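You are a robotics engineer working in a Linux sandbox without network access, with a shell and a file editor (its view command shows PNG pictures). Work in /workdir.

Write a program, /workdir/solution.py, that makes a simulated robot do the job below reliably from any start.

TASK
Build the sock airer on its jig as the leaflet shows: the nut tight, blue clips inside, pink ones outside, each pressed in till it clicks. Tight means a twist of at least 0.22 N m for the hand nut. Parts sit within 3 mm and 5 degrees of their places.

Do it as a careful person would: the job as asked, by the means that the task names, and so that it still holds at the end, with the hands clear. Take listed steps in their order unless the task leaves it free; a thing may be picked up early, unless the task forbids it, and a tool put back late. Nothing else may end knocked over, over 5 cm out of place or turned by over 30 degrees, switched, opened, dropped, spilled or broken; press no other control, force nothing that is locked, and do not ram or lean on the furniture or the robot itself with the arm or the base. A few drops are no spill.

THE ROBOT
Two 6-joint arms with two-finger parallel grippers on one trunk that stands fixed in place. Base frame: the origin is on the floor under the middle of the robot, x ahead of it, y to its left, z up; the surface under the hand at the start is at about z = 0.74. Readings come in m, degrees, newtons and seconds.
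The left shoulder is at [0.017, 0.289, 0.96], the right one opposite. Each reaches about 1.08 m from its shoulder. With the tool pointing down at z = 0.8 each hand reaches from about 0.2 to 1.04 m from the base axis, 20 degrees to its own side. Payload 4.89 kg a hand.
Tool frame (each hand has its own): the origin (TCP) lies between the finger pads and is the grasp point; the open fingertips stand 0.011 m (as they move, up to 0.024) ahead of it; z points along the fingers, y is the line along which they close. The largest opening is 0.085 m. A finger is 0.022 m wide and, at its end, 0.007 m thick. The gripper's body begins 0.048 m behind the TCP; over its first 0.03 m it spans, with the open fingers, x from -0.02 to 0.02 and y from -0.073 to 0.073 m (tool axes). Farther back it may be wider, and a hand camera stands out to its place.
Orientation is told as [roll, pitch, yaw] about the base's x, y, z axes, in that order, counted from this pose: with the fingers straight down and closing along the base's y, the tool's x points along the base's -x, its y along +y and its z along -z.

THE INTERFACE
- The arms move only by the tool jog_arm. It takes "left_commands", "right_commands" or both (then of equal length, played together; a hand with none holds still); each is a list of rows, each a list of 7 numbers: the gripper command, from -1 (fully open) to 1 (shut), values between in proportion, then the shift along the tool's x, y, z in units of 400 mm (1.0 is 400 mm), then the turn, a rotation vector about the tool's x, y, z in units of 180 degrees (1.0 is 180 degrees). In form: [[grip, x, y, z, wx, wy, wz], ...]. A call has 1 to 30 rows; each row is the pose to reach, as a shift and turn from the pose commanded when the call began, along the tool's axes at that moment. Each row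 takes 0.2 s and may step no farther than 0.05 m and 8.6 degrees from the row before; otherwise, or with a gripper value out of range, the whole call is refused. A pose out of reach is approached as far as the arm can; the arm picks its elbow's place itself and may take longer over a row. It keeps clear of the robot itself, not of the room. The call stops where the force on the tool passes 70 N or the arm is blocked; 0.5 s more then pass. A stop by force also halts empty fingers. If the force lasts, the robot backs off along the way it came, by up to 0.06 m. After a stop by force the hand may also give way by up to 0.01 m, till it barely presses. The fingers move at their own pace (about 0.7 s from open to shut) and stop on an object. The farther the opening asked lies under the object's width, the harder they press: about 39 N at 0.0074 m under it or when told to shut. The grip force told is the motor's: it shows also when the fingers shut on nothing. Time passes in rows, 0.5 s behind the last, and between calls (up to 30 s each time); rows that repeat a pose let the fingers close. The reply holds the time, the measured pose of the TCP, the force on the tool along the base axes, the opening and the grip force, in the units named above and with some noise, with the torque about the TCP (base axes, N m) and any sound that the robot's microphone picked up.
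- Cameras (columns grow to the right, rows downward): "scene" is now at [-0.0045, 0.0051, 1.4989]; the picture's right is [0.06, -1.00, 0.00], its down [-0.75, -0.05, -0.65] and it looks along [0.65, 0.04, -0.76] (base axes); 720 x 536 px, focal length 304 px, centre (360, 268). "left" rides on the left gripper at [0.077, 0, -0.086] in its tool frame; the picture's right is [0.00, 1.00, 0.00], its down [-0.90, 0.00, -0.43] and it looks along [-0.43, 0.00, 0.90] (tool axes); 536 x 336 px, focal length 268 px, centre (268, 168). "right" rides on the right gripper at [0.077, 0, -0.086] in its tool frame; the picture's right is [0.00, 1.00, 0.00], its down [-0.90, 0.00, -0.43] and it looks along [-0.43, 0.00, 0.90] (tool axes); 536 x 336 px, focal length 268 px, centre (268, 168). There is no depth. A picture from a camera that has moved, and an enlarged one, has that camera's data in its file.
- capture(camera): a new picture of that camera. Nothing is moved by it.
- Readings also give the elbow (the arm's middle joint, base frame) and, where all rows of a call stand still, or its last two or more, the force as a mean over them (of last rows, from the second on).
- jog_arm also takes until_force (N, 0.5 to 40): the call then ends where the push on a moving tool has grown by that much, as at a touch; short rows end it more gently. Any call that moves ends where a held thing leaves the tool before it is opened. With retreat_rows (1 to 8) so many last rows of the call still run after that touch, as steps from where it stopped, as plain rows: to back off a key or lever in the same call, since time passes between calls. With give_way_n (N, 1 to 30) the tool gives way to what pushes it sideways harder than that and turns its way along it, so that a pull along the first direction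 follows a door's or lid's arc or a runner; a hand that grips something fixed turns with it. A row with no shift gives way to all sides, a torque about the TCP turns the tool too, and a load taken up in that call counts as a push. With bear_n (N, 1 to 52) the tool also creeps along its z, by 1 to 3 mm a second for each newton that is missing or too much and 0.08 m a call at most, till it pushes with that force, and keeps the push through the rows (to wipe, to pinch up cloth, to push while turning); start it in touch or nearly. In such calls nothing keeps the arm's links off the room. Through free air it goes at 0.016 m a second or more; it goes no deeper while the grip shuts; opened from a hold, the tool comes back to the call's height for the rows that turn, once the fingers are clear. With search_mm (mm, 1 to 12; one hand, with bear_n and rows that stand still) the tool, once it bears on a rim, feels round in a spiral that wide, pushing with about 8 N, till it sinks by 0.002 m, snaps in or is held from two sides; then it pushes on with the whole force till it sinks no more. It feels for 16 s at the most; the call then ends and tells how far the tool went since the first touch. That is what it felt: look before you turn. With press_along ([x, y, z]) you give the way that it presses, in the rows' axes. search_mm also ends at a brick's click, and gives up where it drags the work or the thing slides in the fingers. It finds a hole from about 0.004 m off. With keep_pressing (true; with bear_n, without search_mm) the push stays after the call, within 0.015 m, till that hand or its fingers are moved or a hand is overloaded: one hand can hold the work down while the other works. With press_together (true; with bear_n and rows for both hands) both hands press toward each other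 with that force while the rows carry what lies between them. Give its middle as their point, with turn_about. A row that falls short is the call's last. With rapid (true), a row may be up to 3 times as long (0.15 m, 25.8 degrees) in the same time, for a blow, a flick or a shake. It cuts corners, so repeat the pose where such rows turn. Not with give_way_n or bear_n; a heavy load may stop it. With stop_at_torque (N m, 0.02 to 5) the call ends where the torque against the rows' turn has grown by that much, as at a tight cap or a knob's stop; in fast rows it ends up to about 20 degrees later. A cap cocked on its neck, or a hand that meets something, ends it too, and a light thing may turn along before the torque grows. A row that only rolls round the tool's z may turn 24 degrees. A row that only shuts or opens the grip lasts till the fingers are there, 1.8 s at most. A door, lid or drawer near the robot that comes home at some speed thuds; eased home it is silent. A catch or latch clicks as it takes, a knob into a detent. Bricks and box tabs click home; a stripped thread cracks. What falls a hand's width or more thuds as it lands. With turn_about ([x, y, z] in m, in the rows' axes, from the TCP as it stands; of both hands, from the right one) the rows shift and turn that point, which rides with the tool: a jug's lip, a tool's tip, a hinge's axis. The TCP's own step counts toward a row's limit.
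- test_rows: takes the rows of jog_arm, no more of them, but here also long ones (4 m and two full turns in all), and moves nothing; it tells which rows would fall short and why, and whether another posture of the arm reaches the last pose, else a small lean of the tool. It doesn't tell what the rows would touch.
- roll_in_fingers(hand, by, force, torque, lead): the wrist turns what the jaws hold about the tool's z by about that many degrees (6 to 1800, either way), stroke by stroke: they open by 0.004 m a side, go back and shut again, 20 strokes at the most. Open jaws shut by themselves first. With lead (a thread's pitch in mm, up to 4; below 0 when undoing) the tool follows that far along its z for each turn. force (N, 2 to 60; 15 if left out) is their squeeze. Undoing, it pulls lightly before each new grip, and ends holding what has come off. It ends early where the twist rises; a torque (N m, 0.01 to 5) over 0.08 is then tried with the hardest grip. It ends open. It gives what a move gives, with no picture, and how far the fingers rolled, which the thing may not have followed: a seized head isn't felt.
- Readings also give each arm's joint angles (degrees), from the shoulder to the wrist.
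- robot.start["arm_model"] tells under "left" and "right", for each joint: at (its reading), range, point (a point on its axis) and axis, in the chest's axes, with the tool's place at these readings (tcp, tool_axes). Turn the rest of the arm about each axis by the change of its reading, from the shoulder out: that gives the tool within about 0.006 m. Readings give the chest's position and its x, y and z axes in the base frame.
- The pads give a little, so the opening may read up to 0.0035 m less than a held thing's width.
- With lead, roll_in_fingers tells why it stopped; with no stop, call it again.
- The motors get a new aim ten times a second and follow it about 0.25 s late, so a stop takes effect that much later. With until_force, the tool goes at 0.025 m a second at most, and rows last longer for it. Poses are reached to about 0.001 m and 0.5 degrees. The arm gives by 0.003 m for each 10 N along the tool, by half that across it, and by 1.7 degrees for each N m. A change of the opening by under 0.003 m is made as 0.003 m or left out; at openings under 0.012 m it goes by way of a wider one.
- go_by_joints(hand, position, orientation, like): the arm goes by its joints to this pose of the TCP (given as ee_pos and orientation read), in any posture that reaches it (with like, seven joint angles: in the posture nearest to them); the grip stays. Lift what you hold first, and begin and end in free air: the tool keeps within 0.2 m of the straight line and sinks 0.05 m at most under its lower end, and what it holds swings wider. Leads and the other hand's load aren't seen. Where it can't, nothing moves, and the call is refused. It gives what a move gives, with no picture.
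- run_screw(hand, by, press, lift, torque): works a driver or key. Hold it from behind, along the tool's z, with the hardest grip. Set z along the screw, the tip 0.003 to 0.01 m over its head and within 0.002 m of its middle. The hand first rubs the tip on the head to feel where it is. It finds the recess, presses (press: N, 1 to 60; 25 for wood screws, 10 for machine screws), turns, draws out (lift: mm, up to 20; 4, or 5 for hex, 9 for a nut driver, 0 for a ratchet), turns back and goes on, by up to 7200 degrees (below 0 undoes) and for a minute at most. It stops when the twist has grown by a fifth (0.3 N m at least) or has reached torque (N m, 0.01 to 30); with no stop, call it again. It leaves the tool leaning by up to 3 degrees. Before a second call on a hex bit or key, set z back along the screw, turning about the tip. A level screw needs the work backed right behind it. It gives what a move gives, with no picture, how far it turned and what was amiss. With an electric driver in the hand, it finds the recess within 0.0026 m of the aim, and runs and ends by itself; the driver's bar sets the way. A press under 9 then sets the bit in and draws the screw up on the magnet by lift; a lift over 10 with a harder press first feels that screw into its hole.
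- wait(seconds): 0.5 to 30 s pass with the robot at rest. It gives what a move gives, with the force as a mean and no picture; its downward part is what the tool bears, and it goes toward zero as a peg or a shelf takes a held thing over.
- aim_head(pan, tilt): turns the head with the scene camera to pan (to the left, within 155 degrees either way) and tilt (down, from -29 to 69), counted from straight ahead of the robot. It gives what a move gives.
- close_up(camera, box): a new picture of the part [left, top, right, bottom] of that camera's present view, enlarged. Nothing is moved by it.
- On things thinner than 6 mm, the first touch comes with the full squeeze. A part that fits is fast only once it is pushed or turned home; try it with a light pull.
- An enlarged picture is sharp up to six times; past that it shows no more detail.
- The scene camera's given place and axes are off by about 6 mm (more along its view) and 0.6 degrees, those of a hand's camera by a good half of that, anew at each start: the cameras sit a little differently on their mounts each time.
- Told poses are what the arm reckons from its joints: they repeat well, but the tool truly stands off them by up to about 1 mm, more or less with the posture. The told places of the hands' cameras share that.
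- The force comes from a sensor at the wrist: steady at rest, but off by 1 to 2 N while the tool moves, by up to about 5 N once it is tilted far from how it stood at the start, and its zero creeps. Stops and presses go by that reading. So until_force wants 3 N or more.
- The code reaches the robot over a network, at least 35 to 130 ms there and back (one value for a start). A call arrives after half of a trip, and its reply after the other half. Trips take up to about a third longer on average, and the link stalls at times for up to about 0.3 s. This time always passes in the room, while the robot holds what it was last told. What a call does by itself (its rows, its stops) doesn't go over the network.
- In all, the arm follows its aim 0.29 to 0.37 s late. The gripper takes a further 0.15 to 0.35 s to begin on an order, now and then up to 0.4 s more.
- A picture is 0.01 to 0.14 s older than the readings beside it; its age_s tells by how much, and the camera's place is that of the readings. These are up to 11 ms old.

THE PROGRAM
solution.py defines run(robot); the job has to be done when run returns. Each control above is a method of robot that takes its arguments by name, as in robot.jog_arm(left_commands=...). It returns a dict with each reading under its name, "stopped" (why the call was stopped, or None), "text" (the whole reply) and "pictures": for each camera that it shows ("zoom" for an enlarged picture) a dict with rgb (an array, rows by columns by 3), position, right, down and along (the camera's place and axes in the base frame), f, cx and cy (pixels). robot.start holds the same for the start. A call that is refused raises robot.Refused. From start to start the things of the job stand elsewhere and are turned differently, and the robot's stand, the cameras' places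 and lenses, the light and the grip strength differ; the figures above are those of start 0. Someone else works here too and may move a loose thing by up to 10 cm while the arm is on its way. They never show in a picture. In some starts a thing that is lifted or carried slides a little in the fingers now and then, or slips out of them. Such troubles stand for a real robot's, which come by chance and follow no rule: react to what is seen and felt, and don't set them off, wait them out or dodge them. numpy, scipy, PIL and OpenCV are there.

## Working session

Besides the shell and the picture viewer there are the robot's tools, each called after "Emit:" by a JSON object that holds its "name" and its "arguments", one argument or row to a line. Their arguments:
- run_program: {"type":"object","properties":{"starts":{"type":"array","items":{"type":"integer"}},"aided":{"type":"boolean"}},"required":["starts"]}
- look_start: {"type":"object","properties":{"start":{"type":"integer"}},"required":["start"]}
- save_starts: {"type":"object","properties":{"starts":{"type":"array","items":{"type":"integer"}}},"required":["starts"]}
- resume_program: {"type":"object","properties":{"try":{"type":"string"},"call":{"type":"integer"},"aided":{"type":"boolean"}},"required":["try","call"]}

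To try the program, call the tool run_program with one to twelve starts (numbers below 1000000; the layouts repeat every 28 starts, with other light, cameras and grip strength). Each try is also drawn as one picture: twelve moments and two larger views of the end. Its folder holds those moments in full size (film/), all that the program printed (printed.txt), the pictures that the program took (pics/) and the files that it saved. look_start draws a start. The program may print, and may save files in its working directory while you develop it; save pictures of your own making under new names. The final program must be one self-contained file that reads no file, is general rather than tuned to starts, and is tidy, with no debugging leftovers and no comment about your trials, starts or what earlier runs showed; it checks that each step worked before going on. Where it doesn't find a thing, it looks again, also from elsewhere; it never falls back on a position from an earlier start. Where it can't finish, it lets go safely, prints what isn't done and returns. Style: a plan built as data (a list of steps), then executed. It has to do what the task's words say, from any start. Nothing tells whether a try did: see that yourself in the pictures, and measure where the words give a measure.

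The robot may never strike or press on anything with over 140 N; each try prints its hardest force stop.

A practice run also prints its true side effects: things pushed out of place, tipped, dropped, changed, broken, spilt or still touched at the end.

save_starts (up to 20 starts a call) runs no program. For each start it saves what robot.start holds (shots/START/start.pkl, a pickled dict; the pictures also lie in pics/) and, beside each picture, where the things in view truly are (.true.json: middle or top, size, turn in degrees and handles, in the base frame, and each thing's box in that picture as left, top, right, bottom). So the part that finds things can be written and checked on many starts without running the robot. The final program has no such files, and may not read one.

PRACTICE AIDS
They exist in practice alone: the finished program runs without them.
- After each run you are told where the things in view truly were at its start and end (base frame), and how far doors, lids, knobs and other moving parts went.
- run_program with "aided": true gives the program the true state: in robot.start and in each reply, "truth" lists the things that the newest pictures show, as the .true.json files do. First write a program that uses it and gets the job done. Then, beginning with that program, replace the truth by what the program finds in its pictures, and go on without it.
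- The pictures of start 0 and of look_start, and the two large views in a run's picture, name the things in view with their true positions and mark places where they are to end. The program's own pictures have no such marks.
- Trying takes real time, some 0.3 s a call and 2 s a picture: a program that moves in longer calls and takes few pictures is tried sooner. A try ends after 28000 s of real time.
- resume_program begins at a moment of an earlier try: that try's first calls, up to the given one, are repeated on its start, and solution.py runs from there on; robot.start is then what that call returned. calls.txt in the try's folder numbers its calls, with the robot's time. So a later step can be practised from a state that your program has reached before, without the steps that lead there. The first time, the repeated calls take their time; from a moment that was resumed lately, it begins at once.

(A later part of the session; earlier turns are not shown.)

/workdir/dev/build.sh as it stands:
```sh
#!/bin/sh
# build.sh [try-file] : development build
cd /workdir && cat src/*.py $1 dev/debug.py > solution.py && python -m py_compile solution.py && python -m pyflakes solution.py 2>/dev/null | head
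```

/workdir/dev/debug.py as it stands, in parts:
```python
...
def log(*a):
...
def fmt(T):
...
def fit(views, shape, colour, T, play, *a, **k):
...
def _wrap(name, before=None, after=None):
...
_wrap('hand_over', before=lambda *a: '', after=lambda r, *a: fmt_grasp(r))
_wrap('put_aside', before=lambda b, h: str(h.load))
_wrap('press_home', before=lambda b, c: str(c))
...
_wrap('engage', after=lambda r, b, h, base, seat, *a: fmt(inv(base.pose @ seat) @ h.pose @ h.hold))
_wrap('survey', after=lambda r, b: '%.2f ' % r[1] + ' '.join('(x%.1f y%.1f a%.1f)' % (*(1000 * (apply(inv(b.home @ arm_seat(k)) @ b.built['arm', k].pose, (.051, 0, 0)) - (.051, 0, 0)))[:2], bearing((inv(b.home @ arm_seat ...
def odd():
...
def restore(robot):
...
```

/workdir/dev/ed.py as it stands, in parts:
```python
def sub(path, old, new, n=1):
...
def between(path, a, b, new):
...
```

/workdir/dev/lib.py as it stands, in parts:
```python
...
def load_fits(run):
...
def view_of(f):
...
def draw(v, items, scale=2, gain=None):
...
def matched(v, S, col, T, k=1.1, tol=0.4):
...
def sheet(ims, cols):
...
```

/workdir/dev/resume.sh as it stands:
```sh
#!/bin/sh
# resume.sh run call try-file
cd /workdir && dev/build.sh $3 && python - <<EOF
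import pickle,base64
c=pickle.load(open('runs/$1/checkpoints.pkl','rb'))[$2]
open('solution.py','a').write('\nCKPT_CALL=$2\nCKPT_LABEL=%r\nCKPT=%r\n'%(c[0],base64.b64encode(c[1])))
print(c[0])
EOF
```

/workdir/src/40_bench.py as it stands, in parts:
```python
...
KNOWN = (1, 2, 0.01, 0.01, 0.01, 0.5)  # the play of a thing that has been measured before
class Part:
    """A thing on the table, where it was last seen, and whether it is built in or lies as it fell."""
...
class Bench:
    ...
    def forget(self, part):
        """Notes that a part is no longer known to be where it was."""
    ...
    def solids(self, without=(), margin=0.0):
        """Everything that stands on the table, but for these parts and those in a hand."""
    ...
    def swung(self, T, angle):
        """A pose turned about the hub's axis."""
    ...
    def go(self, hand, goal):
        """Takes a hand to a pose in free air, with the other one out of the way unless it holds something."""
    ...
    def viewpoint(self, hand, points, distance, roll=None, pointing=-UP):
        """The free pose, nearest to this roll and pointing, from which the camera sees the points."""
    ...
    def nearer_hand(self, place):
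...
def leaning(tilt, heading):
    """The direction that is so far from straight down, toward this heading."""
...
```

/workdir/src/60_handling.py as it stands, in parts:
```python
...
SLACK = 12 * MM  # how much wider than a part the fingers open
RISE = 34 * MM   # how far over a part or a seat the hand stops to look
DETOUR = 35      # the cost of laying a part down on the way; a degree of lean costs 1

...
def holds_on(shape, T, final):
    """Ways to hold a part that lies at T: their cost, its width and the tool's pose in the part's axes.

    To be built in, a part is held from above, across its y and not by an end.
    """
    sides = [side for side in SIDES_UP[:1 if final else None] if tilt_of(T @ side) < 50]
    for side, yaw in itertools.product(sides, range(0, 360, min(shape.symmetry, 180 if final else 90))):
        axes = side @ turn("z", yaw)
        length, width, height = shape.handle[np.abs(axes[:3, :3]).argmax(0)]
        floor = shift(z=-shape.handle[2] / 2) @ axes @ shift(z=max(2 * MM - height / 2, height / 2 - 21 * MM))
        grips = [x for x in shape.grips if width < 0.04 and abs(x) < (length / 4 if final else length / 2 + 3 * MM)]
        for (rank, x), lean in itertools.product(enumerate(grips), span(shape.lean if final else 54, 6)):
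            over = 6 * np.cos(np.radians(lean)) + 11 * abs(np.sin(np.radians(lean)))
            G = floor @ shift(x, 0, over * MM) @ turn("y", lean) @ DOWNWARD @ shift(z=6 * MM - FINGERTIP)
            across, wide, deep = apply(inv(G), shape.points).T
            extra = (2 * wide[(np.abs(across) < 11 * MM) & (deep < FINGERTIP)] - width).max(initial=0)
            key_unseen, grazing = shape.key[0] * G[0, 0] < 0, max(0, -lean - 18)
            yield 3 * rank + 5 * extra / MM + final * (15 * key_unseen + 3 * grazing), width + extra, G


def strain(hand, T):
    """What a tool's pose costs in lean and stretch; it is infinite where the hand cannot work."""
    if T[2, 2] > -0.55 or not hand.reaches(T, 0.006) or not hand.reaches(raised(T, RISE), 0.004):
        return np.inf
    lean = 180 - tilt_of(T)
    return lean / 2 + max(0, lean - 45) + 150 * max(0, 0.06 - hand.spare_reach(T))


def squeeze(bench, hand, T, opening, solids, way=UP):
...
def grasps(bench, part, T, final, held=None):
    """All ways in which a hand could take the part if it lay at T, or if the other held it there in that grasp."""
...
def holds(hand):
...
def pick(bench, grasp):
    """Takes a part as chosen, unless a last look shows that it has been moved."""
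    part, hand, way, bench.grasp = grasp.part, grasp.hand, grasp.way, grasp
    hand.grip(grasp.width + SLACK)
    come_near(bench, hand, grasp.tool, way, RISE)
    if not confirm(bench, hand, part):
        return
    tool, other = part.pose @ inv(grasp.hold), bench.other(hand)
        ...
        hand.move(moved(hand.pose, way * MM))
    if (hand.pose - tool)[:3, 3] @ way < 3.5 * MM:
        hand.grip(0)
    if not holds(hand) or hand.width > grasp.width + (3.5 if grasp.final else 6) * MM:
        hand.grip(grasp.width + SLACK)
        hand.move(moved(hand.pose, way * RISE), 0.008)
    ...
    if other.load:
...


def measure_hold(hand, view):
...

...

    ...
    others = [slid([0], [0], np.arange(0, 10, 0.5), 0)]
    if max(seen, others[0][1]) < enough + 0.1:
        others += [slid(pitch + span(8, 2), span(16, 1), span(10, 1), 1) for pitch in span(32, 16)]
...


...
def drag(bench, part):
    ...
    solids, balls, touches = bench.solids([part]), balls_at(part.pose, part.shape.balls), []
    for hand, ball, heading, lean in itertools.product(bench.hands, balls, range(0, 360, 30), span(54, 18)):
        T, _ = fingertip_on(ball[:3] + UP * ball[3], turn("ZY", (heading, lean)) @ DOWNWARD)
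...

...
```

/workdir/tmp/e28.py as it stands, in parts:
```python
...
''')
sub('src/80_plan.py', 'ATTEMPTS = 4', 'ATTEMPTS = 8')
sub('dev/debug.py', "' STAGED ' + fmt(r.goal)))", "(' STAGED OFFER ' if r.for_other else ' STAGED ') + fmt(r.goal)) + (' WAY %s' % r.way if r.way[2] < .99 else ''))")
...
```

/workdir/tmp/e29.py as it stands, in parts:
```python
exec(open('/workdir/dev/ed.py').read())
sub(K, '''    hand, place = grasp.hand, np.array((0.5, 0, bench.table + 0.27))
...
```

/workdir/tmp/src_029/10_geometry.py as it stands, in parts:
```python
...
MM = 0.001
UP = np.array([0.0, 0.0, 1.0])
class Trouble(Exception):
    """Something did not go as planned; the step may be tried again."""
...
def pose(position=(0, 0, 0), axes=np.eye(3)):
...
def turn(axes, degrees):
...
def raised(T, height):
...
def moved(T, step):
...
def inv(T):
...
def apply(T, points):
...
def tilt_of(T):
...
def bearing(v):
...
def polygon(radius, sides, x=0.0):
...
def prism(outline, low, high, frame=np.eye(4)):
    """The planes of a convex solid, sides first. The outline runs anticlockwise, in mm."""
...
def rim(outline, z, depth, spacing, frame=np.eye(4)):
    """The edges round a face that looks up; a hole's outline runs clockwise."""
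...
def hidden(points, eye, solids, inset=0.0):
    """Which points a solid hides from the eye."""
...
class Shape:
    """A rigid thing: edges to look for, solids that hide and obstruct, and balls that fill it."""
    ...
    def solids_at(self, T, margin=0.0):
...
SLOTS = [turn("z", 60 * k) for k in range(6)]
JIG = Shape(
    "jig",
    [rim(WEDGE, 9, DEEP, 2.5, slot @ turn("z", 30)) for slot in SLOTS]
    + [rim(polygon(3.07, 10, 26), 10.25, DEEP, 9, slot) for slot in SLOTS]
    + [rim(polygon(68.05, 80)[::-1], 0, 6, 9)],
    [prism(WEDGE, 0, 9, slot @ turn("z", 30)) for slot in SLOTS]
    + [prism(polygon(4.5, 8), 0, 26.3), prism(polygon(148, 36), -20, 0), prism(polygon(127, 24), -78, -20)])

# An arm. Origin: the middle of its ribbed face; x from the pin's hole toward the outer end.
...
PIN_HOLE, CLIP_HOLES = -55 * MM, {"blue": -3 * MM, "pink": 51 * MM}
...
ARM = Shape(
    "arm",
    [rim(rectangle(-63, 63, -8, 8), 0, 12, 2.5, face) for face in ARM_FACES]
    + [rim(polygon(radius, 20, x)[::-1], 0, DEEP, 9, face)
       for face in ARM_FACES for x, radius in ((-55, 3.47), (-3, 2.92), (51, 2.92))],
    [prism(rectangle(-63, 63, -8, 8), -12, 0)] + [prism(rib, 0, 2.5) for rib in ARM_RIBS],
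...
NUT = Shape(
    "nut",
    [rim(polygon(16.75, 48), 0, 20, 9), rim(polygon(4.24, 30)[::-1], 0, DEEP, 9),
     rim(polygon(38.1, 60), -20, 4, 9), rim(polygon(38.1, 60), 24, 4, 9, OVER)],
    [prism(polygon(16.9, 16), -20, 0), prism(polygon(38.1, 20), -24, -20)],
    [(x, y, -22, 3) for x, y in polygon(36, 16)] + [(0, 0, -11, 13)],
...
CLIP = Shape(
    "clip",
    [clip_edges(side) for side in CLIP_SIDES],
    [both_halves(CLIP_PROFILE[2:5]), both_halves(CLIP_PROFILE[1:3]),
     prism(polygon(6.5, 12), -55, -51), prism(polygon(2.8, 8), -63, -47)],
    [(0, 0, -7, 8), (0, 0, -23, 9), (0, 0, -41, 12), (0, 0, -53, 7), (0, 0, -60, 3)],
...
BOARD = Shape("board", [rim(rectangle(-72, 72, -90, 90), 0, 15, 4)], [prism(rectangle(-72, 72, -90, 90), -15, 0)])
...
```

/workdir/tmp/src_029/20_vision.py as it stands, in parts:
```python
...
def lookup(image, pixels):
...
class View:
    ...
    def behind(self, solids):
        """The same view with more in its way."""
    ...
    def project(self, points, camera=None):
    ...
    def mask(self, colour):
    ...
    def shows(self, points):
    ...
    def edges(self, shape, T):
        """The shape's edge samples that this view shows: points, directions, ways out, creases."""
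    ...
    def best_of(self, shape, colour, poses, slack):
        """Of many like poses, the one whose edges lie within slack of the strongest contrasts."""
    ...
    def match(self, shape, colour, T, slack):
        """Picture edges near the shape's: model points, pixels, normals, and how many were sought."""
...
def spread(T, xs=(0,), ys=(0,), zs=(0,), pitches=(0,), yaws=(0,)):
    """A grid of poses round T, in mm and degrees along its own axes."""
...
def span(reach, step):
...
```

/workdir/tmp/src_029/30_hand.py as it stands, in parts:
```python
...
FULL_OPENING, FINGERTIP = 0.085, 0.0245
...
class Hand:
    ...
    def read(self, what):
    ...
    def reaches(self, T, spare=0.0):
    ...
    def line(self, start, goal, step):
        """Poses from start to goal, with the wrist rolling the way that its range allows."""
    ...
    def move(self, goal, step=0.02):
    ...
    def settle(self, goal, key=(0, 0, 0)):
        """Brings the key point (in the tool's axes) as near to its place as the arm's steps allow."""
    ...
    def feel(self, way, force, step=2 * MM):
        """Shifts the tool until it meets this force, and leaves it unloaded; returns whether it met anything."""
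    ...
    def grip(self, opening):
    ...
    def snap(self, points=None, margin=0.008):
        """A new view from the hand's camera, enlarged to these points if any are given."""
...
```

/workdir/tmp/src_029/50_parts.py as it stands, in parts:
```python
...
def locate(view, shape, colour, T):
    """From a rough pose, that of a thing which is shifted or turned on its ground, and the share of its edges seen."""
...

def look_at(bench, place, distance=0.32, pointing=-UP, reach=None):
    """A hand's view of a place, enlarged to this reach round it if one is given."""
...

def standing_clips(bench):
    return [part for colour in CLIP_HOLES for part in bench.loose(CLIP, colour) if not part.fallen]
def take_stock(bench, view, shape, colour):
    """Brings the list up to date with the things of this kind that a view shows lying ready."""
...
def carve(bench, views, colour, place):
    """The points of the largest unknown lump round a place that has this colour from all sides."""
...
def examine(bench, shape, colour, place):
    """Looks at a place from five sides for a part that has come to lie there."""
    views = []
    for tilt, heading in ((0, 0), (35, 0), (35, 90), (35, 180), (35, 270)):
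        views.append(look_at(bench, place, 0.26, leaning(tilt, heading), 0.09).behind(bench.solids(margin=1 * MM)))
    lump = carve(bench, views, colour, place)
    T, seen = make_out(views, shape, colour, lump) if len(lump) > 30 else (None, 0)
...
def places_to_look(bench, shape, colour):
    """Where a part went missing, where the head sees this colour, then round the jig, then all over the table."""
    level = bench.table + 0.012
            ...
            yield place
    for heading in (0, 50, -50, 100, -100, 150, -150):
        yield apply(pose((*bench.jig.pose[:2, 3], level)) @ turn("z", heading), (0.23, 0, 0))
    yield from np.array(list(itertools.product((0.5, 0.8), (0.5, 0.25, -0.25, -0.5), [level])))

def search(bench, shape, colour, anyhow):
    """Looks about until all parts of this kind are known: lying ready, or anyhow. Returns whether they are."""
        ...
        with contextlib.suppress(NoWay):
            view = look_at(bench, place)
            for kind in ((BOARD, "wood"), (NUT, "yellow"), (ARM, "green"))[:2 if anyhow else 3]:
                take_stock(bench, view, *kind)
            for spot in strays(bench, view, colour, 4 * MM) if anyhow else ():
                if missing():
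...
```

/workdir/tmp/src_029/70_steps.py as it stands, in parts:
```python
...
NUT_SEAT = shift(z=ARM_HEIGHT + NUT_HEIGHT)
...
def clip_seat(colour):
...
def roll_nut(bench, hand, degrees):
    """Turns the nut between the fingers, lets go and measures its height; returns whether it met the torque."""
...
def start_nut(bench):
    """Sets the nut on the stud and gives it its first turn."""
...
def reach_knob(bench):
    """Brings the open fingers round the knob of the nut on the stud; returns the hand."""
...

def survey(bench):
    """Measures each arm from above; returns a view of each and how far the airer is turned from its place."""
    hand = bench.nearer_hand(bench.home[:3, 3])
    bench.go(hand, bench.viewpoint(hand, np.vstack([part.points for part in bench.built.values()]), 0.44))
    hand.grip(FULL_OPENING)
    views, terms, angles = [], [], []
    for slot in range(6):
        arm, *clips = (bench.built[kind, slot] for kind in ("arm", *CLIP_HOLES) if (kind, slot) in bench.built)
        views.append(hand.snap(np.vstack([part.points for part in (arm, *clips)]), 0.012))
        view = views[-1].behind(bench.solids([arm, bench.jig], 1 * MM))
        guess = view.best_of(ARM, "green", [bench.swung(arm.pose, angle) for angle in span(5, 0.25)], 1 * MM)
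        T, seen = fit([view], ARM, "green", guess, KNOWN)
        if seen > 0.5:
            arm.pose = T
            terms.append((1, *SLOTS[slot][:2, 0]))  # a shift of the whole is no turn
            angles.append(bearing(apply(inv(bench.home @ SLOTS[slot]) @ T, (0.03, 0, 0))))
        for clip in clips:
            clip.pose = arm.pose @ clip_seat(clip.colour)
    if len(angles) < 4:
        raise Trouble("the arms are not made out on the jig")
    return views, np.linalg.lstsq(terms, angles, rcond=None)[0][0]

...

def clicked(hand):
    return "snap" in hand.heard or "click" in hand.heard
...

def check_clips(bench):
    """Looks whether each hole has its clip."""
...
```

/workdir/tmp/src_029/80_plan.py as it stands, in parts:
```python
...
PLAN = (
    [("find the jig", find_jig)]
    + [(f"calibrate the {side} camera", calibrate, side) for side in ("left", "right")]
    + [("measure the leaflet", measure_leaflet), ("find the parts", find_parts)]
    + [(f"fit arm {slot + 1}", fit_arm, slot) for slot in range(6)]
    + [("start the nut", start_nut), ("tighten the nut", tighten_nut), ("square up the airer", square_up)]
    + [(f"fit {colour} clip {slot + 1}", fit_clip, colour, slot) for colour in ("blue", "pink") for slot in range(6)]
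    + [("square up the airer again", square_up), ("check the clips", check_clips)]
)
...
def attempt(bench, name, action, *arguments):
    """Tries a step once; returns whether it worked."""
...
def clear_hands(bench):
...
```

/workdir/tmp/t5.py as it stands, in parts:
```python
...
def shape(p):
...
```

View /workdir/runs/029_start27/film.png

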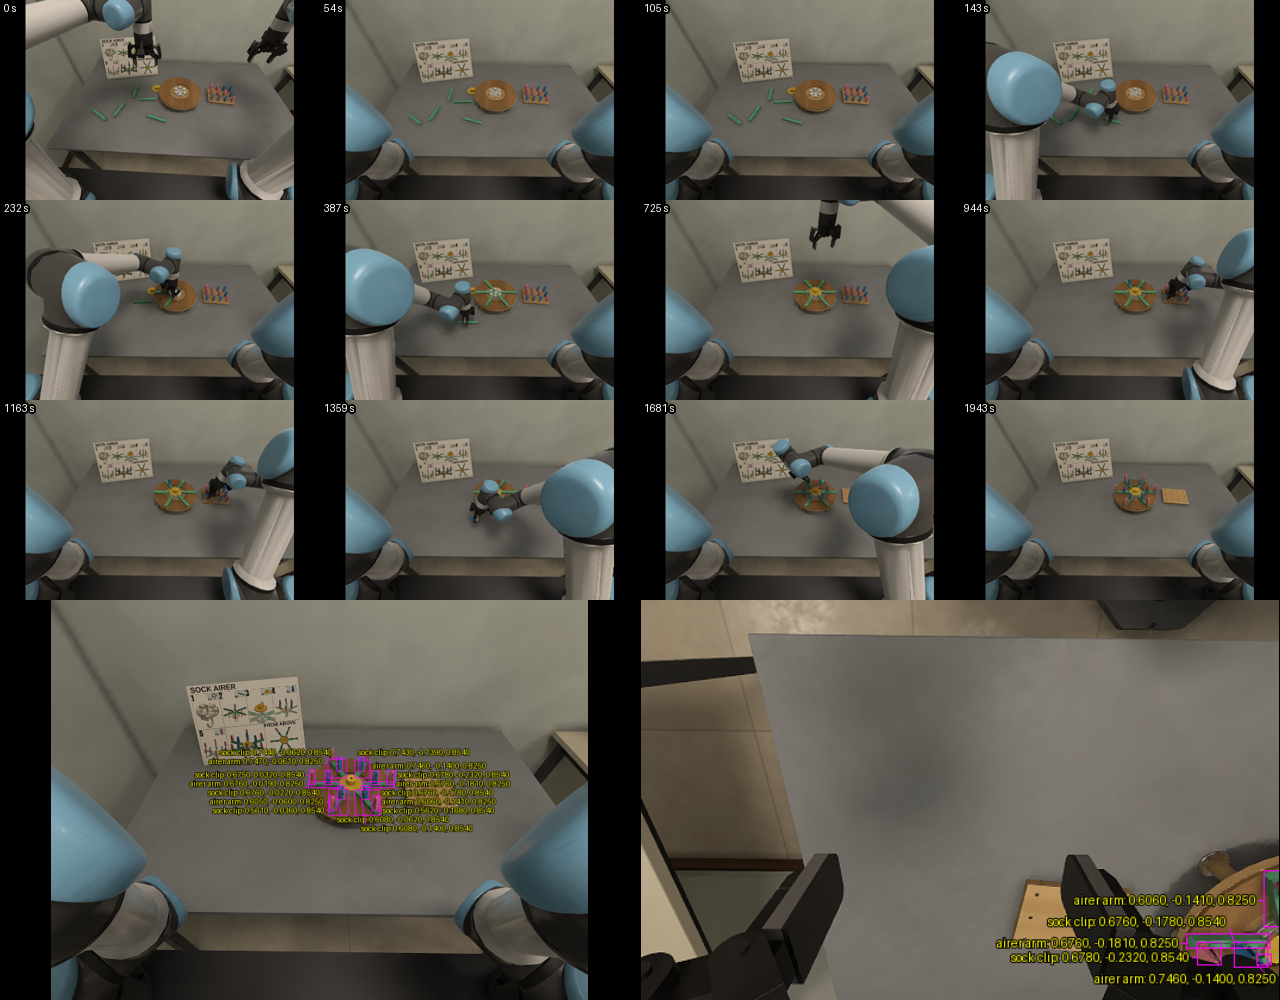

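```bash
cd /workdir; grep 'CHECKPOINT.*nut' runs/029_start27/log.txt runs/029_start11/log.txt; cat > dev/try_skew.py <<'EOF'


def skews(bench, label):
    survey(bench)
    Ts = [inv(bench.home @ SLOTS[k]) @ bench.built["arm", k].pose for k in range(6)]
    hub = np.mean([bearing(apply(T, (PIN_HOLE, 0, 0))) for T in Ts])
    off = np.mean([apply(SLOTS[k] @ T, (PIN_HOLE, 0, 0)) for k, T in enumerate(Ts)], 0)[:2] * 1000
    print(label, 'hub %.2f' % hub, off.round(1), 'skew', np.round([bearing(T[:3, 0]) - hub for T in Ts], 1))


def run(robot):
    bench = restore(robot)
    skews(bench, 'before')
    start_nut(bench)
    skews(bench, 'started')
    for k in range(14):
        high = bench.built["nut"].pose[2, 3] - (bench.jig.pose @ NUT_SEAT)[2, 3]
        tight = roll_nut(bench, reach_knob(bench), 720 if high > 0.0035 else 200)
        skews(bench, 'from %.1f %s' % (high * 1000, tight))
        if tight: break
EOF
c=$(grep 'CHECKPOINT.*start the nut' runs/029_start27/log.txt | head -1 | cut -d' ' -f2); dev/resume.sh 029_start27 $c dev/try_skew.py
```

```text
runs/029_start27/log.txt:CHECKPOINT 186 start the nut
runs/029_start27/log.txt:CHECKPOINT 209 tighten the nut
runs/029_start11/log.txt:CHECKPOINT 191 start the nut
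runs/029_start11/log.txt:CHECKPOINT 221 tighten the nut
start the nut
```

Emit:
{"name": "resume_program", "arguments": {
  "try": "029_start27",
  "call": 186,
  "aided": true
}}

```text
start 27: the program ran to its end; ended at 730 s after 102 calls; force stops 0; side effects: none; picture: runs/030_start27/film.png
truly, at the start (base frame, m): airer arm middle [0.859, -0.08, 0.747], turned -84.0 degrees; airer arm middle [0.493, 0.053, 0.747], turned -107.0 degrees; airer arm middle [0.652, 0.128, 0.747], turned -86.0 degrees; airer arm middle [0.727, 0.226, 0.747], turned 178.0 degrees; airer arm middle [0.499, 0.424, 0.747], turned 56.0 degrees; airer arm middle [0.55, 0.304, 0.747], turned 161.0 degrees; sock clip middle [0.756, -0.475, 0.778], turned -6.0 degrees; sock clip middle [0.704, -0.469, 0.778], turned -6.0 degrees; sock clip middle [0.658, -0.418, 0.778], turned -6.0 degrees; sock clip middle [0.761, -0.429, 0.778], turned -6.0 degrees; sock clip middle [0.667, -0.327, 0.778], turned -6.0 degrees; sock clip middle [0.663, -0.372, 0.778], turned -6.0 degrees; sock clip middle [0.719, -0.332, 0.778], turned -6.0 degrees; sock clip middle [0.709, -0.424, 0.778], turned -6.0 degrees; sock clip middle [0.766, -0.383, 0.778], turned -6.0 degrees; sock clip middle [0.714, -0.378, 0.778], turned -6.0 degrees
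truly, at the end (base frame, m): airer arm middle [0.747, -0.138, 0.825], turned -27.0 degrees; airer arm middle [0.744, -0.057, 0.825], turned 33.0 degrees; airer arm middle [0.607, -0.143, 0.825], turned -147.0 degrees; airer arm middle [0.604, -0.063, 0.825], turned 153.0 degrees; airer arm middle [0.678, -0.181, 0.825], turned -87.0 degrees; airer arm middle [0.672, -0.019, 0.825], turned 93.0 degrees; sock clip middle [0.756, -0.475, 0.778], turned -6.0 degrees; sock clip middle [0.704, -0.469, 0.778], turned -6.0 degrees; sock clip middle [0.658, -0.418, 0.778], turned -6.0 degrees; sock clip middle [0.761, -0.429, 0.778], turned -6.0 degrees; sock clip middle [0.667, -0.327, 0.778], turned -6.0 degrees; sock clip middle [0.663, -0.372, 0.778], turned -6.0 degrees; sock clip middle [0.719, -0.332, 0.778], turned -6.0 degrees; sock clip middle [0.709, -0.424, 0.778], turned -6.0 degrees; sock clip middle [0.766, -0.383, 0.778], turned -6.0 degrees; sock clip middle [0.714, -0.378, 0.778], turned -6.0 degrees
before hub 0.35 [-0.5 -0.6] skew [-0.4  0.1  0.3 -0.6 -0.1 -0.2]
started hub -0.71 [-0.7 -0.5] skew [0.4 1.2 2.1 1.  1.1 0.9]
from 6.8 False hub -1.33 [-0.6 -0.5] skew [1.4 2.1 2.9 1.6 1.6 1.9]
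from 4.4 False hub -1.22 [-0.5 -0.5] skew [1.3 2.  2.9 1.4 1.3 1.8]
from 1.4 False hub -1.23 [-0.6 -0.3] skew [1.3 2.1 2.9 1.3 1.3 1.8]
from 1.2 True hub 0.49 [-0.4 -1.1] skew [2.2 2.8 2.7 2.8 2.6 2.5]
```

```bash
cd /workdir
grep -B24 -m1 'TROUBLE the blue clip does not stand' runs/029_start11/log.txt | grep '^  fit\|^PICK\|^MEAS' | cut -c1-130; grep -A5 'MAKE_OUT' runs/029_start12/log.txt | tail -6 | cut -c1-120;  grep -A5 'MAKE_OUT' runs/029_start7/log.txt | tail -6 | cut -c1-120; grep CHECKPOINT runs/029_start{4,7,12}/log.txt | grep 'pink clip 6\|start7.*blue clip 6' | awk '{print $1,$2}' | tr '\n' ' ' | sed 's/runs.029_start//g;s/.log.txt:CHECKPOINT//g'
```

```text
PICK -> [0.7 0.0 3.9 | 0.00 -0.00 180.00] key [ 0.69  0.   66.91]
  fit 174 clip None [793.8 -89.5 917.9 | -0.50 0.08 -30.90] seen 0.62 of 86 f 604
  fit 175 clip None [793.8 -89.6 913.4 | -0.48 0.08 -30.91] seen 0.80 of 93 f 604
MEASURE_HOLD -> [0.7 0.1 8.3 | 0.28 -0.02 -179.99] key [ 0.74  0.44 71.27]
  fit 176 arm green [794.0 -89.5 829.9 | 0.00 0.00 -31.00] seen 1.00 of 34 f 604
  fit 177 clip blue [791.4 -88.0 884.9 | 0.00 0.00 -31.00] seen 0.00 of 152 f 1132
MAKE_OUT clip 33 [772.6 -130.4 758.1 | 132.88 49.20 8.12] -> [758.3 -126.8 780.8 | 1.91 41.99 -165.56] seen 0.60
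  fit 289 clip pink [758.3 -126.8 780.8 | 1.91 41.99 -165.56] seen 0.60 of 5 f 459
  fit 290 clip pink [758.3 -126.8 780.8 | 1.91 41.99 -165.56] seen 0.60 of 21 f 489
  fit 291 clip pink [758.3 -126.8 780.8 | 1.91 41.99 -165.56] seen 0.60 of 55 f 499
  fit 292 clip pink [758.3 -126.8 780.8 | 1.91 41.99 -165.56] seen 0.60 of 37 f 472
  fit 293 clip pink [758.3 -126.8 780.8 | 1.91 41.99 -165.56] seen 0.60 of 0 f 464
MAKE_OUT clip 67 [695.7 -20.1 764.4 | 31.76 65.82 27.46] -> [705.6 -12.5 793.7 | -3.95 -9.40 -66.24] seen 0.65
  fit 128 clip blue [705.6 -12.5 793.7 | -3.95 -9.40 -66.24] seen 0.65 of 0 f 453
  fit 129 clip blue [705.6 -12.5 793.7 | -3.95 -9.40 -66.24] seen 0.65 of 17 f 556
  fit 130 clip blue [705.6 -12.5 793.7 | -3.95 -9.40 -66.24] seen 0.65 of 19 f 503
  fit 131 clip blue [705.6 -12.5 793.7 | -3.95 -9.40 -66.24] seen 0.65 of 0 f 444
  fit 132 clip blue [705.6 -12.5 793.7 | -3.95 -9.40 -66.24] seen 0.65 of 17 f 434
4 455 4 457 4 459 4 461 4 463 4 465 4 467 4 469 7 377 7 379 7 381 7 383 7 385 7 387 7 389 7 391 12 1082 12 1203 12 1313 12 1315 12 1317 12 1319 12 1321 12 1323 
```

```bash
cd /workdir && cat > tmp/t31.py <<'EOF'
exec(open('/workdir/dev/lib.py').read())
F=load_fits('029_start11'); ims=[matched(view_of(F[n]),CLIP,None,F[n]['R'],0.9) for n in (174,175)]+[draw(view_of(F[174]),[],0.9)]
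F=load_fits('029_start12'); ims+=[draw(view_of(F[291]),[],0.9)]
F=load_fits('029_start7'); ims+=[draw(view_of(F[n]),[],0.9) for n in (129,130)]
sheet(ims,3)
EOF
python tmp/t31.py
```

```text
(no output)
```

View /workdir/tmp/a.png

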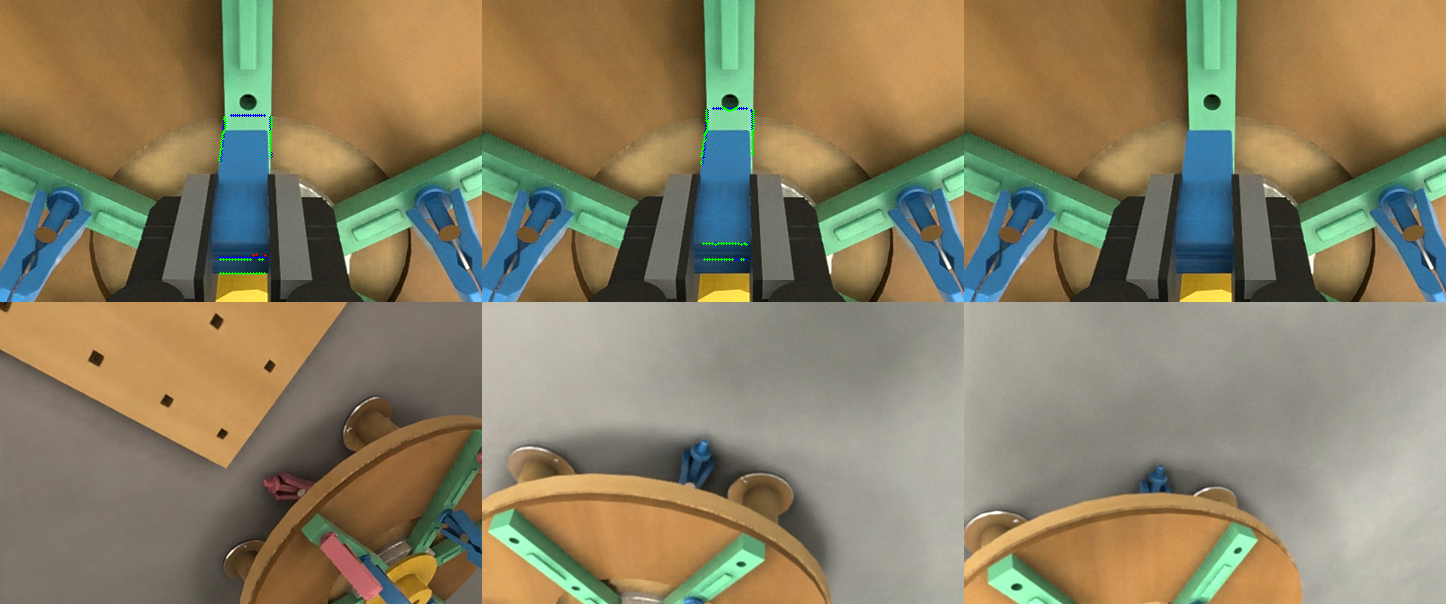

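```bash
cd /workdir && cat > dev/ho.py <<'EOF'
import re,glob,sys
nums=lambda s:[float(x) for x in re.findall(r'-?\d+\.?\d*',s)]
for d in sorted(glob.glob('/workdir/runs/'+sys.argv[1]+'*')):
    row=None
    for l in open(d+'/log.txt'):
        if l.startswith('PICK -> ['): pk=nums(l)[:6]
        if l.startswith('HAND_OVER \n'): row=d.split('start')[1]+' pick(%.0f %.0f|%.0f %.0f %.0f)'%(pk[0],pk[2],*pk[3:])
        if row is None: continue
        if l.startswith('  fit') and 'clip' in l: v=nums(l); row+=' #%d(%.1f %.1f s%.2f)'%(v[0],v[4],v[5],v[7])
        if l.startswith('MEASURE_HOLD'): row+=' M%.1f |'%nums(l)[2]
        if l.startswith('PICK -> ['): row+=' P%.1f |'%nums(l)[2]
        if l.startswith(('LINE_UP','TROUBLE')): print(row[:230]); row=None
EOF
python dev/ho.py 029
```

```text
11 pick(-39 14|-78 0 -90) #141(-0.7 0.3 s0.94) #142(-0.7 0.3 s0.94) M14.2 | #143(-0.7 0.3 s0.80) P3.8 | #144(-0.0 0.3 s0.85) #145(-0.0 0.3 s0.88) M4.2 |
11 pick(-39 18|84 0 90) #158(-0.5 -0.2 s0.98) #159(-0.5 -0.2 s0.98) M18.2 | #160(-0.5 -0.2 s0.80) P5.0 |
11 pick(-39 20|-0 90 0) #171(-0.1 -0.3 s0.98) #172(-0.1 -0.4 s0.98) M24.0 | #173(-0.1 -0.3 s0.80) P3.9 | #174(-0.5 0.1 s0.62) #175(-0.5 0.1 s0.80) M8.3 |
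11 pick(-40 20|-90 0 -90) #184(-0.7 -0.0 s0.95) #185(-0.7 -0.0 s0.95) M20.8 | #186(-0.7 0.0 s0.80) P4.9 | #187(0.1 0.1 s0.73) #188(0.1 0.1 s0.73) M5.3 |
12 pick(-40 21|90 0 90) #176(-1.0 -0.9 s0.97) #177(-1.0 -0.9 s0.97) M21.9 | #178(-1.0 -0.9 s0.80) P4.3 | #179(-0.0 -0.2 s0.95) #180(-0.0 -0.2 s0.86) M4.3 |
12 pick(-38 21|-90 0 -90) #247(1.2 0.6 s0.96) #248(1.2 0.6 s0.96) M21.7 | #249(1.2 0.6 s0.80) P4.3 | #250(-0.2 -0.4 s0.74) #251(-0.1 -0.4 s0.74) M4.9 |
15 pick(-39 21|-90 0 -90) #203(0.7 0.2 s0.94) #204(0.7 0.2 s0.94) M20.7 | #205(0.7 0.2 s0.80) P4.1 | #206(-0.2 0.3 s0.95) #207(-0.2 0.3 s0.95) M4.4 |
15 pick(-46 25|180 -84 0) #228(-0.1 0.9 s0.96) #229(-0.1 0.9 s0.96) M20.9 | #230(-0.1 0.9 s0.88) P3.2 | #231(-0.2 0.4 s0.53) #232(-0.2 0.4 s0.53) #233(-1.6 24.0 s0.34) #234(-0.4 2.3 s0.85) #235(0.1 -1.6 s0.87) #236(-0.2 -5.2 s0.75
15 pick(-39 26|180 -84 0) #274(0.2 -0.2 s1.00) #275(0.2 -0.2 s1.00) M24.8 | #276(0.2 -0.2 s1.00) P2.7 |
15 pick(-40 21|-90 0 -90) #283(0.5 -0.7 s0.89) #284(0.5 -0.7 s0.89) M20.8 | #285(0.5 -0.7 s0.82) P3.7 | #286(0.4 -0.1 s1.00) #287(0.4 -0.1 s1.00) M3.8 |
19 pick(-40 17|84 0 90) #217(0.1 0.6 s0.90) #218(0.1 0.6 s0.90) M17.2 | #219(0.1 0.6 s0.81) P3.3 | #220(-0.1 -0.4 s0.96) #221(-0.1 -0.4 s1.00) M3.8 |
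2 pick(-40 21|-90 0 -90) #152(-0.9 0.2 s0.94) #153(-0.9 0.2 s0.94) M20.8 | #154(-0.9 0.2 s0.81) P2.2 |
2 pick(-47 17|84 0 90) #167(-0.1 0.2 s0.96) #168(-0.1 0.2 s0.96) M16.6 | #169(-0.1 0.2 s0.85) P3.0 |
2 pick(-40 25|180 84 180) #222(-0.1 -1.1 s1.00) #223(-0.1 -1.1 s1.00) M32.7 | #224(-0.2 -1.1 s0.78) P5.8 | #225(0.2 0.2 s0.21) #226(-0.1 0.3 s0.50) #227(0.5 38.9 s0.52) #228(0.1 5.7 s0.78) #229(0.7 3.1 s0.98) #230(0.5 -7.1 s0.83) 
23 pick(-40 17|-84 0 -90) #156(0.5 0.7 s0.95) #157(0.5 0.7 s0.95) M17.1 | #158(0.5 0.7 s0.80) P3.8 |
23 pick(-39 25|-96 0 -90) #165(0.9 -1.8 s0.96) #166(0.9 -1.8 s0.96) M26.0 | #167(1.0 -1.8 s0.80) P3.8 |
23 pick(-40 21|-90 0 -90) #174(0.8 -0.3 s0.95) #175(0.8 -0.3 s0.95) M21.9 | #176(0.8 -0.4 s0.80) P3.6 | #177(0.1 -0.0 s1.00) #178(0.1 0.0 s1.00) M3.2 |
27 pick(-39 20|90 0 90) #197(-0.3 -0.3 s0.95) #198(-0.3 -0.3 s0.95) M21.3 | #199(-0.3 -0.3 s0.80) P4.2 | #200(-0.2 0.1 s0.90) #201(-0.2 0.1 s0.96) M4.8 |
27 pick(-40 20|90 0 90) #237(-1.0 0.3 s0.89) #238(-1.0 0.3 s0.89) M20.2 | #239(-1.0 0.3 s0.80) P3.4 | #240(-0.1 -0.3 s0.99) #241(-0.1 -0.3 s0.99) M3.6 |
4 pick(-39 20|-90 0 -90) #123(-0.1 -0.2 s0.87) #124(-0.1 -0.2 s0.87) M20.3 | #125(-0.1 -0.2 s0.80) P3.3 | #126(-0.2 0.6 s0.84) #127(-0.2 0.6 s0.84) M3.1 |
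5 pick(-40 14|78 0 90) #149(-0.8 0.3 s0.96) #150(-0.8 0.3 s0.96) M14.9 | #151(-0.8 0.2 s0.81) P2.9 | #152(-0.3 -0.2 s0.93) #153(-0.3 -0.2 s0.93) M3.2 |
5 pick(-40 20|90 0 90) #165(0.2 -0.2 s0.88) #166(0.2 -0.2 s0.88) M20.1 | #167(0.2 -0.2 s0.80) P4.0 | #168(0.1 -0.0 s0.95) #169(0.1 0.0 s0.94) M4.6 |
5 pick(-39 20|90 0 90) #205(0.5 0.0 s0.76) #206(0.5 0.0 s0.76) M20.0 | #207(0.5 0.0 s0.80) P3.3 | #208(0.4 0.0 s0.94) #209(0.4 0.1 s0.95) M3.9 |
7 pick(-40 20|90 0 90) #125(-1.1 -0.3 s0.94) #126(-1.1 -0.3 s0.94) M20.9 | #127(-1.1 -0.3 s0.80) P3.4 |
```

```bash
cd /workdir && cat > tmp/e31.py <<'EOF'
exec(open('/workdir/dev/ed.py').read())
L='src/80_plan.py'
sub(G, ''', prism(polygon(127, 24), -78, -20)])
''', '''])

# The four posts on which the jig stands. Origin: that of the jig; x through a post.
QUARTERS = [turn("z", 90 * k) for k in range(4)]
POSTS = Shape(
    "posts",
    [rim(polygon(11, 12, 112), z, 0, 9, quarter) for quarter in QUARTERS for z in (-70, -55, -40)],
    [prism(polygon(radius, 10, 112), -78, top, quarter) for quarter in QUARTERS for radius, top in ((16, -20), (25, -75))])
''')
# finding
sub(P, '''def look_at(bench, place, distance=0.32, pointing=-UP, reach=None):''', '''def under_jig(bench, place):
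    return hidden(place[None], place + UP, JIG.solids_at(bench.jig.pose))[0]


def pointings_for(bench, place):
    """Five ways to look at a place: from above and from all round or, under the jig, from low down outside."""
    if under_jig(bench, place):
        return [leaning(50, bearing(bench.jig.pose[:3, 3] - place) + swing) for swing in (0, 25, 50, -25, -50)]
    return [-UP] + [leaning(35, heading) for heading in range(0, 360, 90)]


def round_jig(bench, radius, heading):
    """A place just over the table, so far from the jig's axis."""
    return apply(pose((*bench.jig.pose[:2, 3], bench.table + 0.012)) @ turn("z", heading), (radius, 0, 0))


def look_at(bench, place, pointing, distance=0.32, reach=None):''')
sub(P, '''def standing_clips(bench):''', '''def find_posts(bench):
    """Looks under the jig for its posts."""
    place = round_jig(bench, 0.1, 180)
    view = look_at(bench, place, pointings_for(bench, place)[0]).behind(bench.solids())
    wood = view.mask("wood")

    def share(T):
        points = apply(T, POSTS.edges[:, :3])
        return np.average(lookup(wood, view.project(points)[None])[0], weights=view.shows(points) + 1e-9)

    T = max(spread(bench.jig.pose, yaws=range(90)), key=share)
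    if share(T) < 0.5:
        raise Trouble("the jig's posts are not made out")
    bench.parts.append(Part(POSTS, None, T, fixed=True))


def standing_clips(bench):''')
between(P, '''    views = []
    for tilt, heading in ((0, 0), (35, 0)''', '    lump = carve(', '''    views = [look_at(bench, place, pointing, 0.26, 0.09).behind(bench.solids(margin=1 * MM))
             for pointing in pointings_for(bench, place)]
''')
between(P, '''    for heading in (0, 50, -50, 100, -100, 150, -150):''', '    yield from np.array(list(itertools.product((0.5, 0.8)', '''    yield from (round_jig(bench, 0.23, heading) for heading in (0, 50, -50, 100, -100, 150, -150))
    yield from (round_jig(bench, 0.09, heading) for heading in (-70, -120, 180, 120, 70))
''')
sub(P, 'then round the jig, then all', 'then round and under the jig, then all')
sub(P, '''            view = look_at(bench, place)
            for kind in ((BOARD, "wood"), (NUT, "yellow"), (ARM, "green"))[:2 if anyhow else 3]:
                take_stock(bench, view, *kind)
''', '''            view = look_at(bench, place, pointings_for(bench, place)[0])
            if not under_jig(bench, place):
                for kind in ((BOARD, "wood"), (NUT, "yellow"), (ARM, "green"))[:2 if anyhow else 3]:
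                    take_stock(bench, view, *kind)
''')
# handling
sub(K, 'span(shape.lean if final else 54, 6)', 'span(shape.lean if final else STEEPEST, 6)')
sub(K, 'span(54, 18)', 'span(STEEPEST, 9)')
sub(K, '''DETOUR = 35 ''', '''STEEPEST = 72    # how far the tool may lean from straight down
DETOUR = 35 ''')
sub(K, '''    if T[2, 2] > -0.55 or not hand.reaches(T, 0.006) or not hand.reaches(raised(T, RISE), 0.004):
        return np.inf
    lean = 180 - tilt_of(T)
''', '''    lean = 180 - tilt_of(T)
    if lean > STEEPEST + 2 or not hand.reaches(T, 0.006) or not hand.reaches(raised(T, RISE), 0.004):
        return np.inf
''')
sub(K, '''    if (hand.pose - tool)[:3, 3] @ way < 3.5 * MM:
        hand.grip(0)
    if not holds(hand) or hand.width > grasp.width + (3.5 if grasp.final else 6) * MM:
''', '''    leeway = 3.5 * MM if grasp.final else 6 * MM
    if (hand.pose - tool)[:3, 3] @ way < leeway:
        hand.grip(0)
    if not holds(hand) or hand.width > grasp.width + leeway:
''')
sub(K, 'if max(seen, others[0][1]) < enough + 0.1:', 'if seen < max(enough + 0.1, others[0][1] - 0.12):')
# steps
between(S, 'def survey(bench):', 'def clicked(', '''def survey(bench):
    """Measures each arm from above; returns a view of each."""
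    hand = bench.nearer_hand(bench.home[:3, 3])
    bench.go(hand, bench.viewpoint(hand, np.vstack([part.points for part in bench.built.values()]), 0.44))
    hand.grip(FULL_OPENING)
    views = []
    for slot in range(6):
        arm, *clips = (bench.built[kind, slot] for kind in ("arm", *CLIP_HOLES) if (kind, slot) in bench.built)
        views.append(hand.snap(np.vstack([part.points for part in (arm, *clips)]), 0.012))
        view = views[-1].behind(bench.solids([arm, bench.jig], 1 * MM))
        guess = view.best_of(ARM, "green", [bench.swung(arm.pose, angle) for angle in span(5, 0.25)], 1 * MM)
        T, seen = fit([view], ARM, "green", guess, KNOWN)
        if seen < 0.4:
            raise Trouble("an arm is not made out on the jig")
        arm.pose = T
        for clip in clips:
            clip.pose = arm.pose @ clip_seat(clip.colour)
    return views


''')
sub(S, '''def check_clips(bench):''', '''def skews(bench):
    """How far each pink clip stands to the side of its place, as the hub stands between its pins and its jig."""
    survey(bench)
    arms = [inv(bench.home @ SLOTS[slot]) @ bench.built["arm", slot].pose for slot in range(6)]
    hub = turn("z", np.mean([bearing(apply(T, ARM.key)) for T in arms]) / 2)
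    return np.array([(inv(hub) @ T @ clip_seat("pink"))[1, 3] for T in arms])


def push_aside(bench, clip, distance):
    """Pushes a built-in clip along its y with one of the open fingers, which swings its arm on the pin."""
    grasp = min(grasps(bench, clip, clip.pose, True), key=cost_of, default=None)
    if not grasp:
        raise Trouble(f"no hand gets at a {clip}")
    hand = grasp.hand
    hand.grip(grasp.width + SLACK)
    bench.go(hand, raised(grasp.tool, RISE))
    T, seen = locate(hand.snap(clip.points).behind(bench.solids([clip])), CLIP, clip.colour, clip.pose)
    around = pose((T if seen > 0.45 else clip.pose)[:3, 3], clip.pose[:3, :3]) @ inv(grasp.hold)
    hand.settle(raised(around, RISE))
    if not hand.feel(-UP * (RISE - 6 * MM), 5, 3 * MM):
        step = clip.pose[:3, 1] * (distance + np.copysign(hand.width - CLIP.width, distance) / 2)
        hand.settle(moved(around, step + UP * 6 * MM), (0, 0, 0.015))
        hand.move(raised(around, 6 * MM))
    hand.move(raised(around, RISE), 0.008)


def straighten(bench):
    """The hub has some play in the jig, so the nut leaves the arms askew on their pins: eases them into line."""
    for limit in (1 * MM, 1.5 * MM, 2 * MM):
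        askew = {slot: offset for slot, offset in enumerate(skews(bench)) if abs(offset) > limit}
        if not askew:
            return
        for slot, offset in askew.items():
            push_aside(bench, bench.built["pink", slot], -offset)
    raise Trouble("the arms stay askew")


def check_clips(bench):''')
sub(L, '''    + [("measure the leaflet", measure_leaflet), ("find the parts", find_parts)]''', '''    + [("measure the leaflet", measure_leaflet), ("find the parts", find_parts), ("find the jig's posts", find_posts)]''')
sub(L, '("square up the airer", square_up)', '("measure the arms", survey)')
sub(L, '("square up the airer again", square_up)', '("straighten the arms", straighten)')
sub('dev/debug.py', "lambda r, b: '%.2f ' % r[1] + ", "lambda r, b: 'hub %.2f ' % np.mean([bearing(apply(inv(b.home @ SLOTS[k]) @ b.built['arm', k].pose, ARM.key)) for k in range(6)]) + ")
sub('dev/debug.py', "_wrap('put_aside'", "_wrap('find_posts', after=lambda r, b: fmt(b.parts[-1].pose))\n_wrap('skews', after=lambda r, b: r * 1000)\n_wrap('put_aside'")
EOF
python tmp/e31.py && python - <<'EOF'
import re,glob,numpy as np
v=[]
for d in sorted(glob.glob('/workdir/runs/02[79]_*')):
    L=open(d+'/log.txt').read().split('\n')
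    for i,l in enumerate(L):
        if l.startswith('SURVEY'): v+=[float(re.search(r'seen ([\d.]+)',x)[1]) for x in L[i-6:i]]
print(len(v),np.sort(v)[:15])
EOF
cat > dev/try_under.py <<'EOF'


def run(robot):
    bench = restore(robot)
    find_posts(bench)
    for p in list(bench.parts):
        if p.fallen and not p.fixed: bench.forget(p)
    first = [s[0] for s in PLAN].index(CKPT_LABEL)
    for step in PLAN[first:first + (3 if 'pink' in CKPT_LABEL else 1)]:
        for _ in range(3):
            if attempt(bench, *step): break
            attempt(bench, "free the hands", recover)
        else: return
    clear_hands(bench)
EOF
dev/build.sh dev/try_under.py; python - <<'EOF'
# several checkpoints in one build, told apart by the start's time
import pickle,base64,re
T={}
for run,call in (('029_start4',455),('029_start7',377),('029_start12',1082)):
    c=pickle.load(open(f'/workdir/runs/{run}/checkpoints.pkl','rb'))[call]
    print([l[:80] for l in open(f'/workdir/runs/{run}/calls.txt') if re.match(rf'\s*{call}\b',l)])
EOF
```

```text
534 [0.52 0.52 0.55 0.57 0.6  0.61 0.64 0.65 0.68 0.72 0.73 0.75 0.8  0.81
 0.85]
['455 1105.2 s jog_arm\n']
['377 913.3 s jog_arm\n']
['1082 2362.9 s jog_arm\n']
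```

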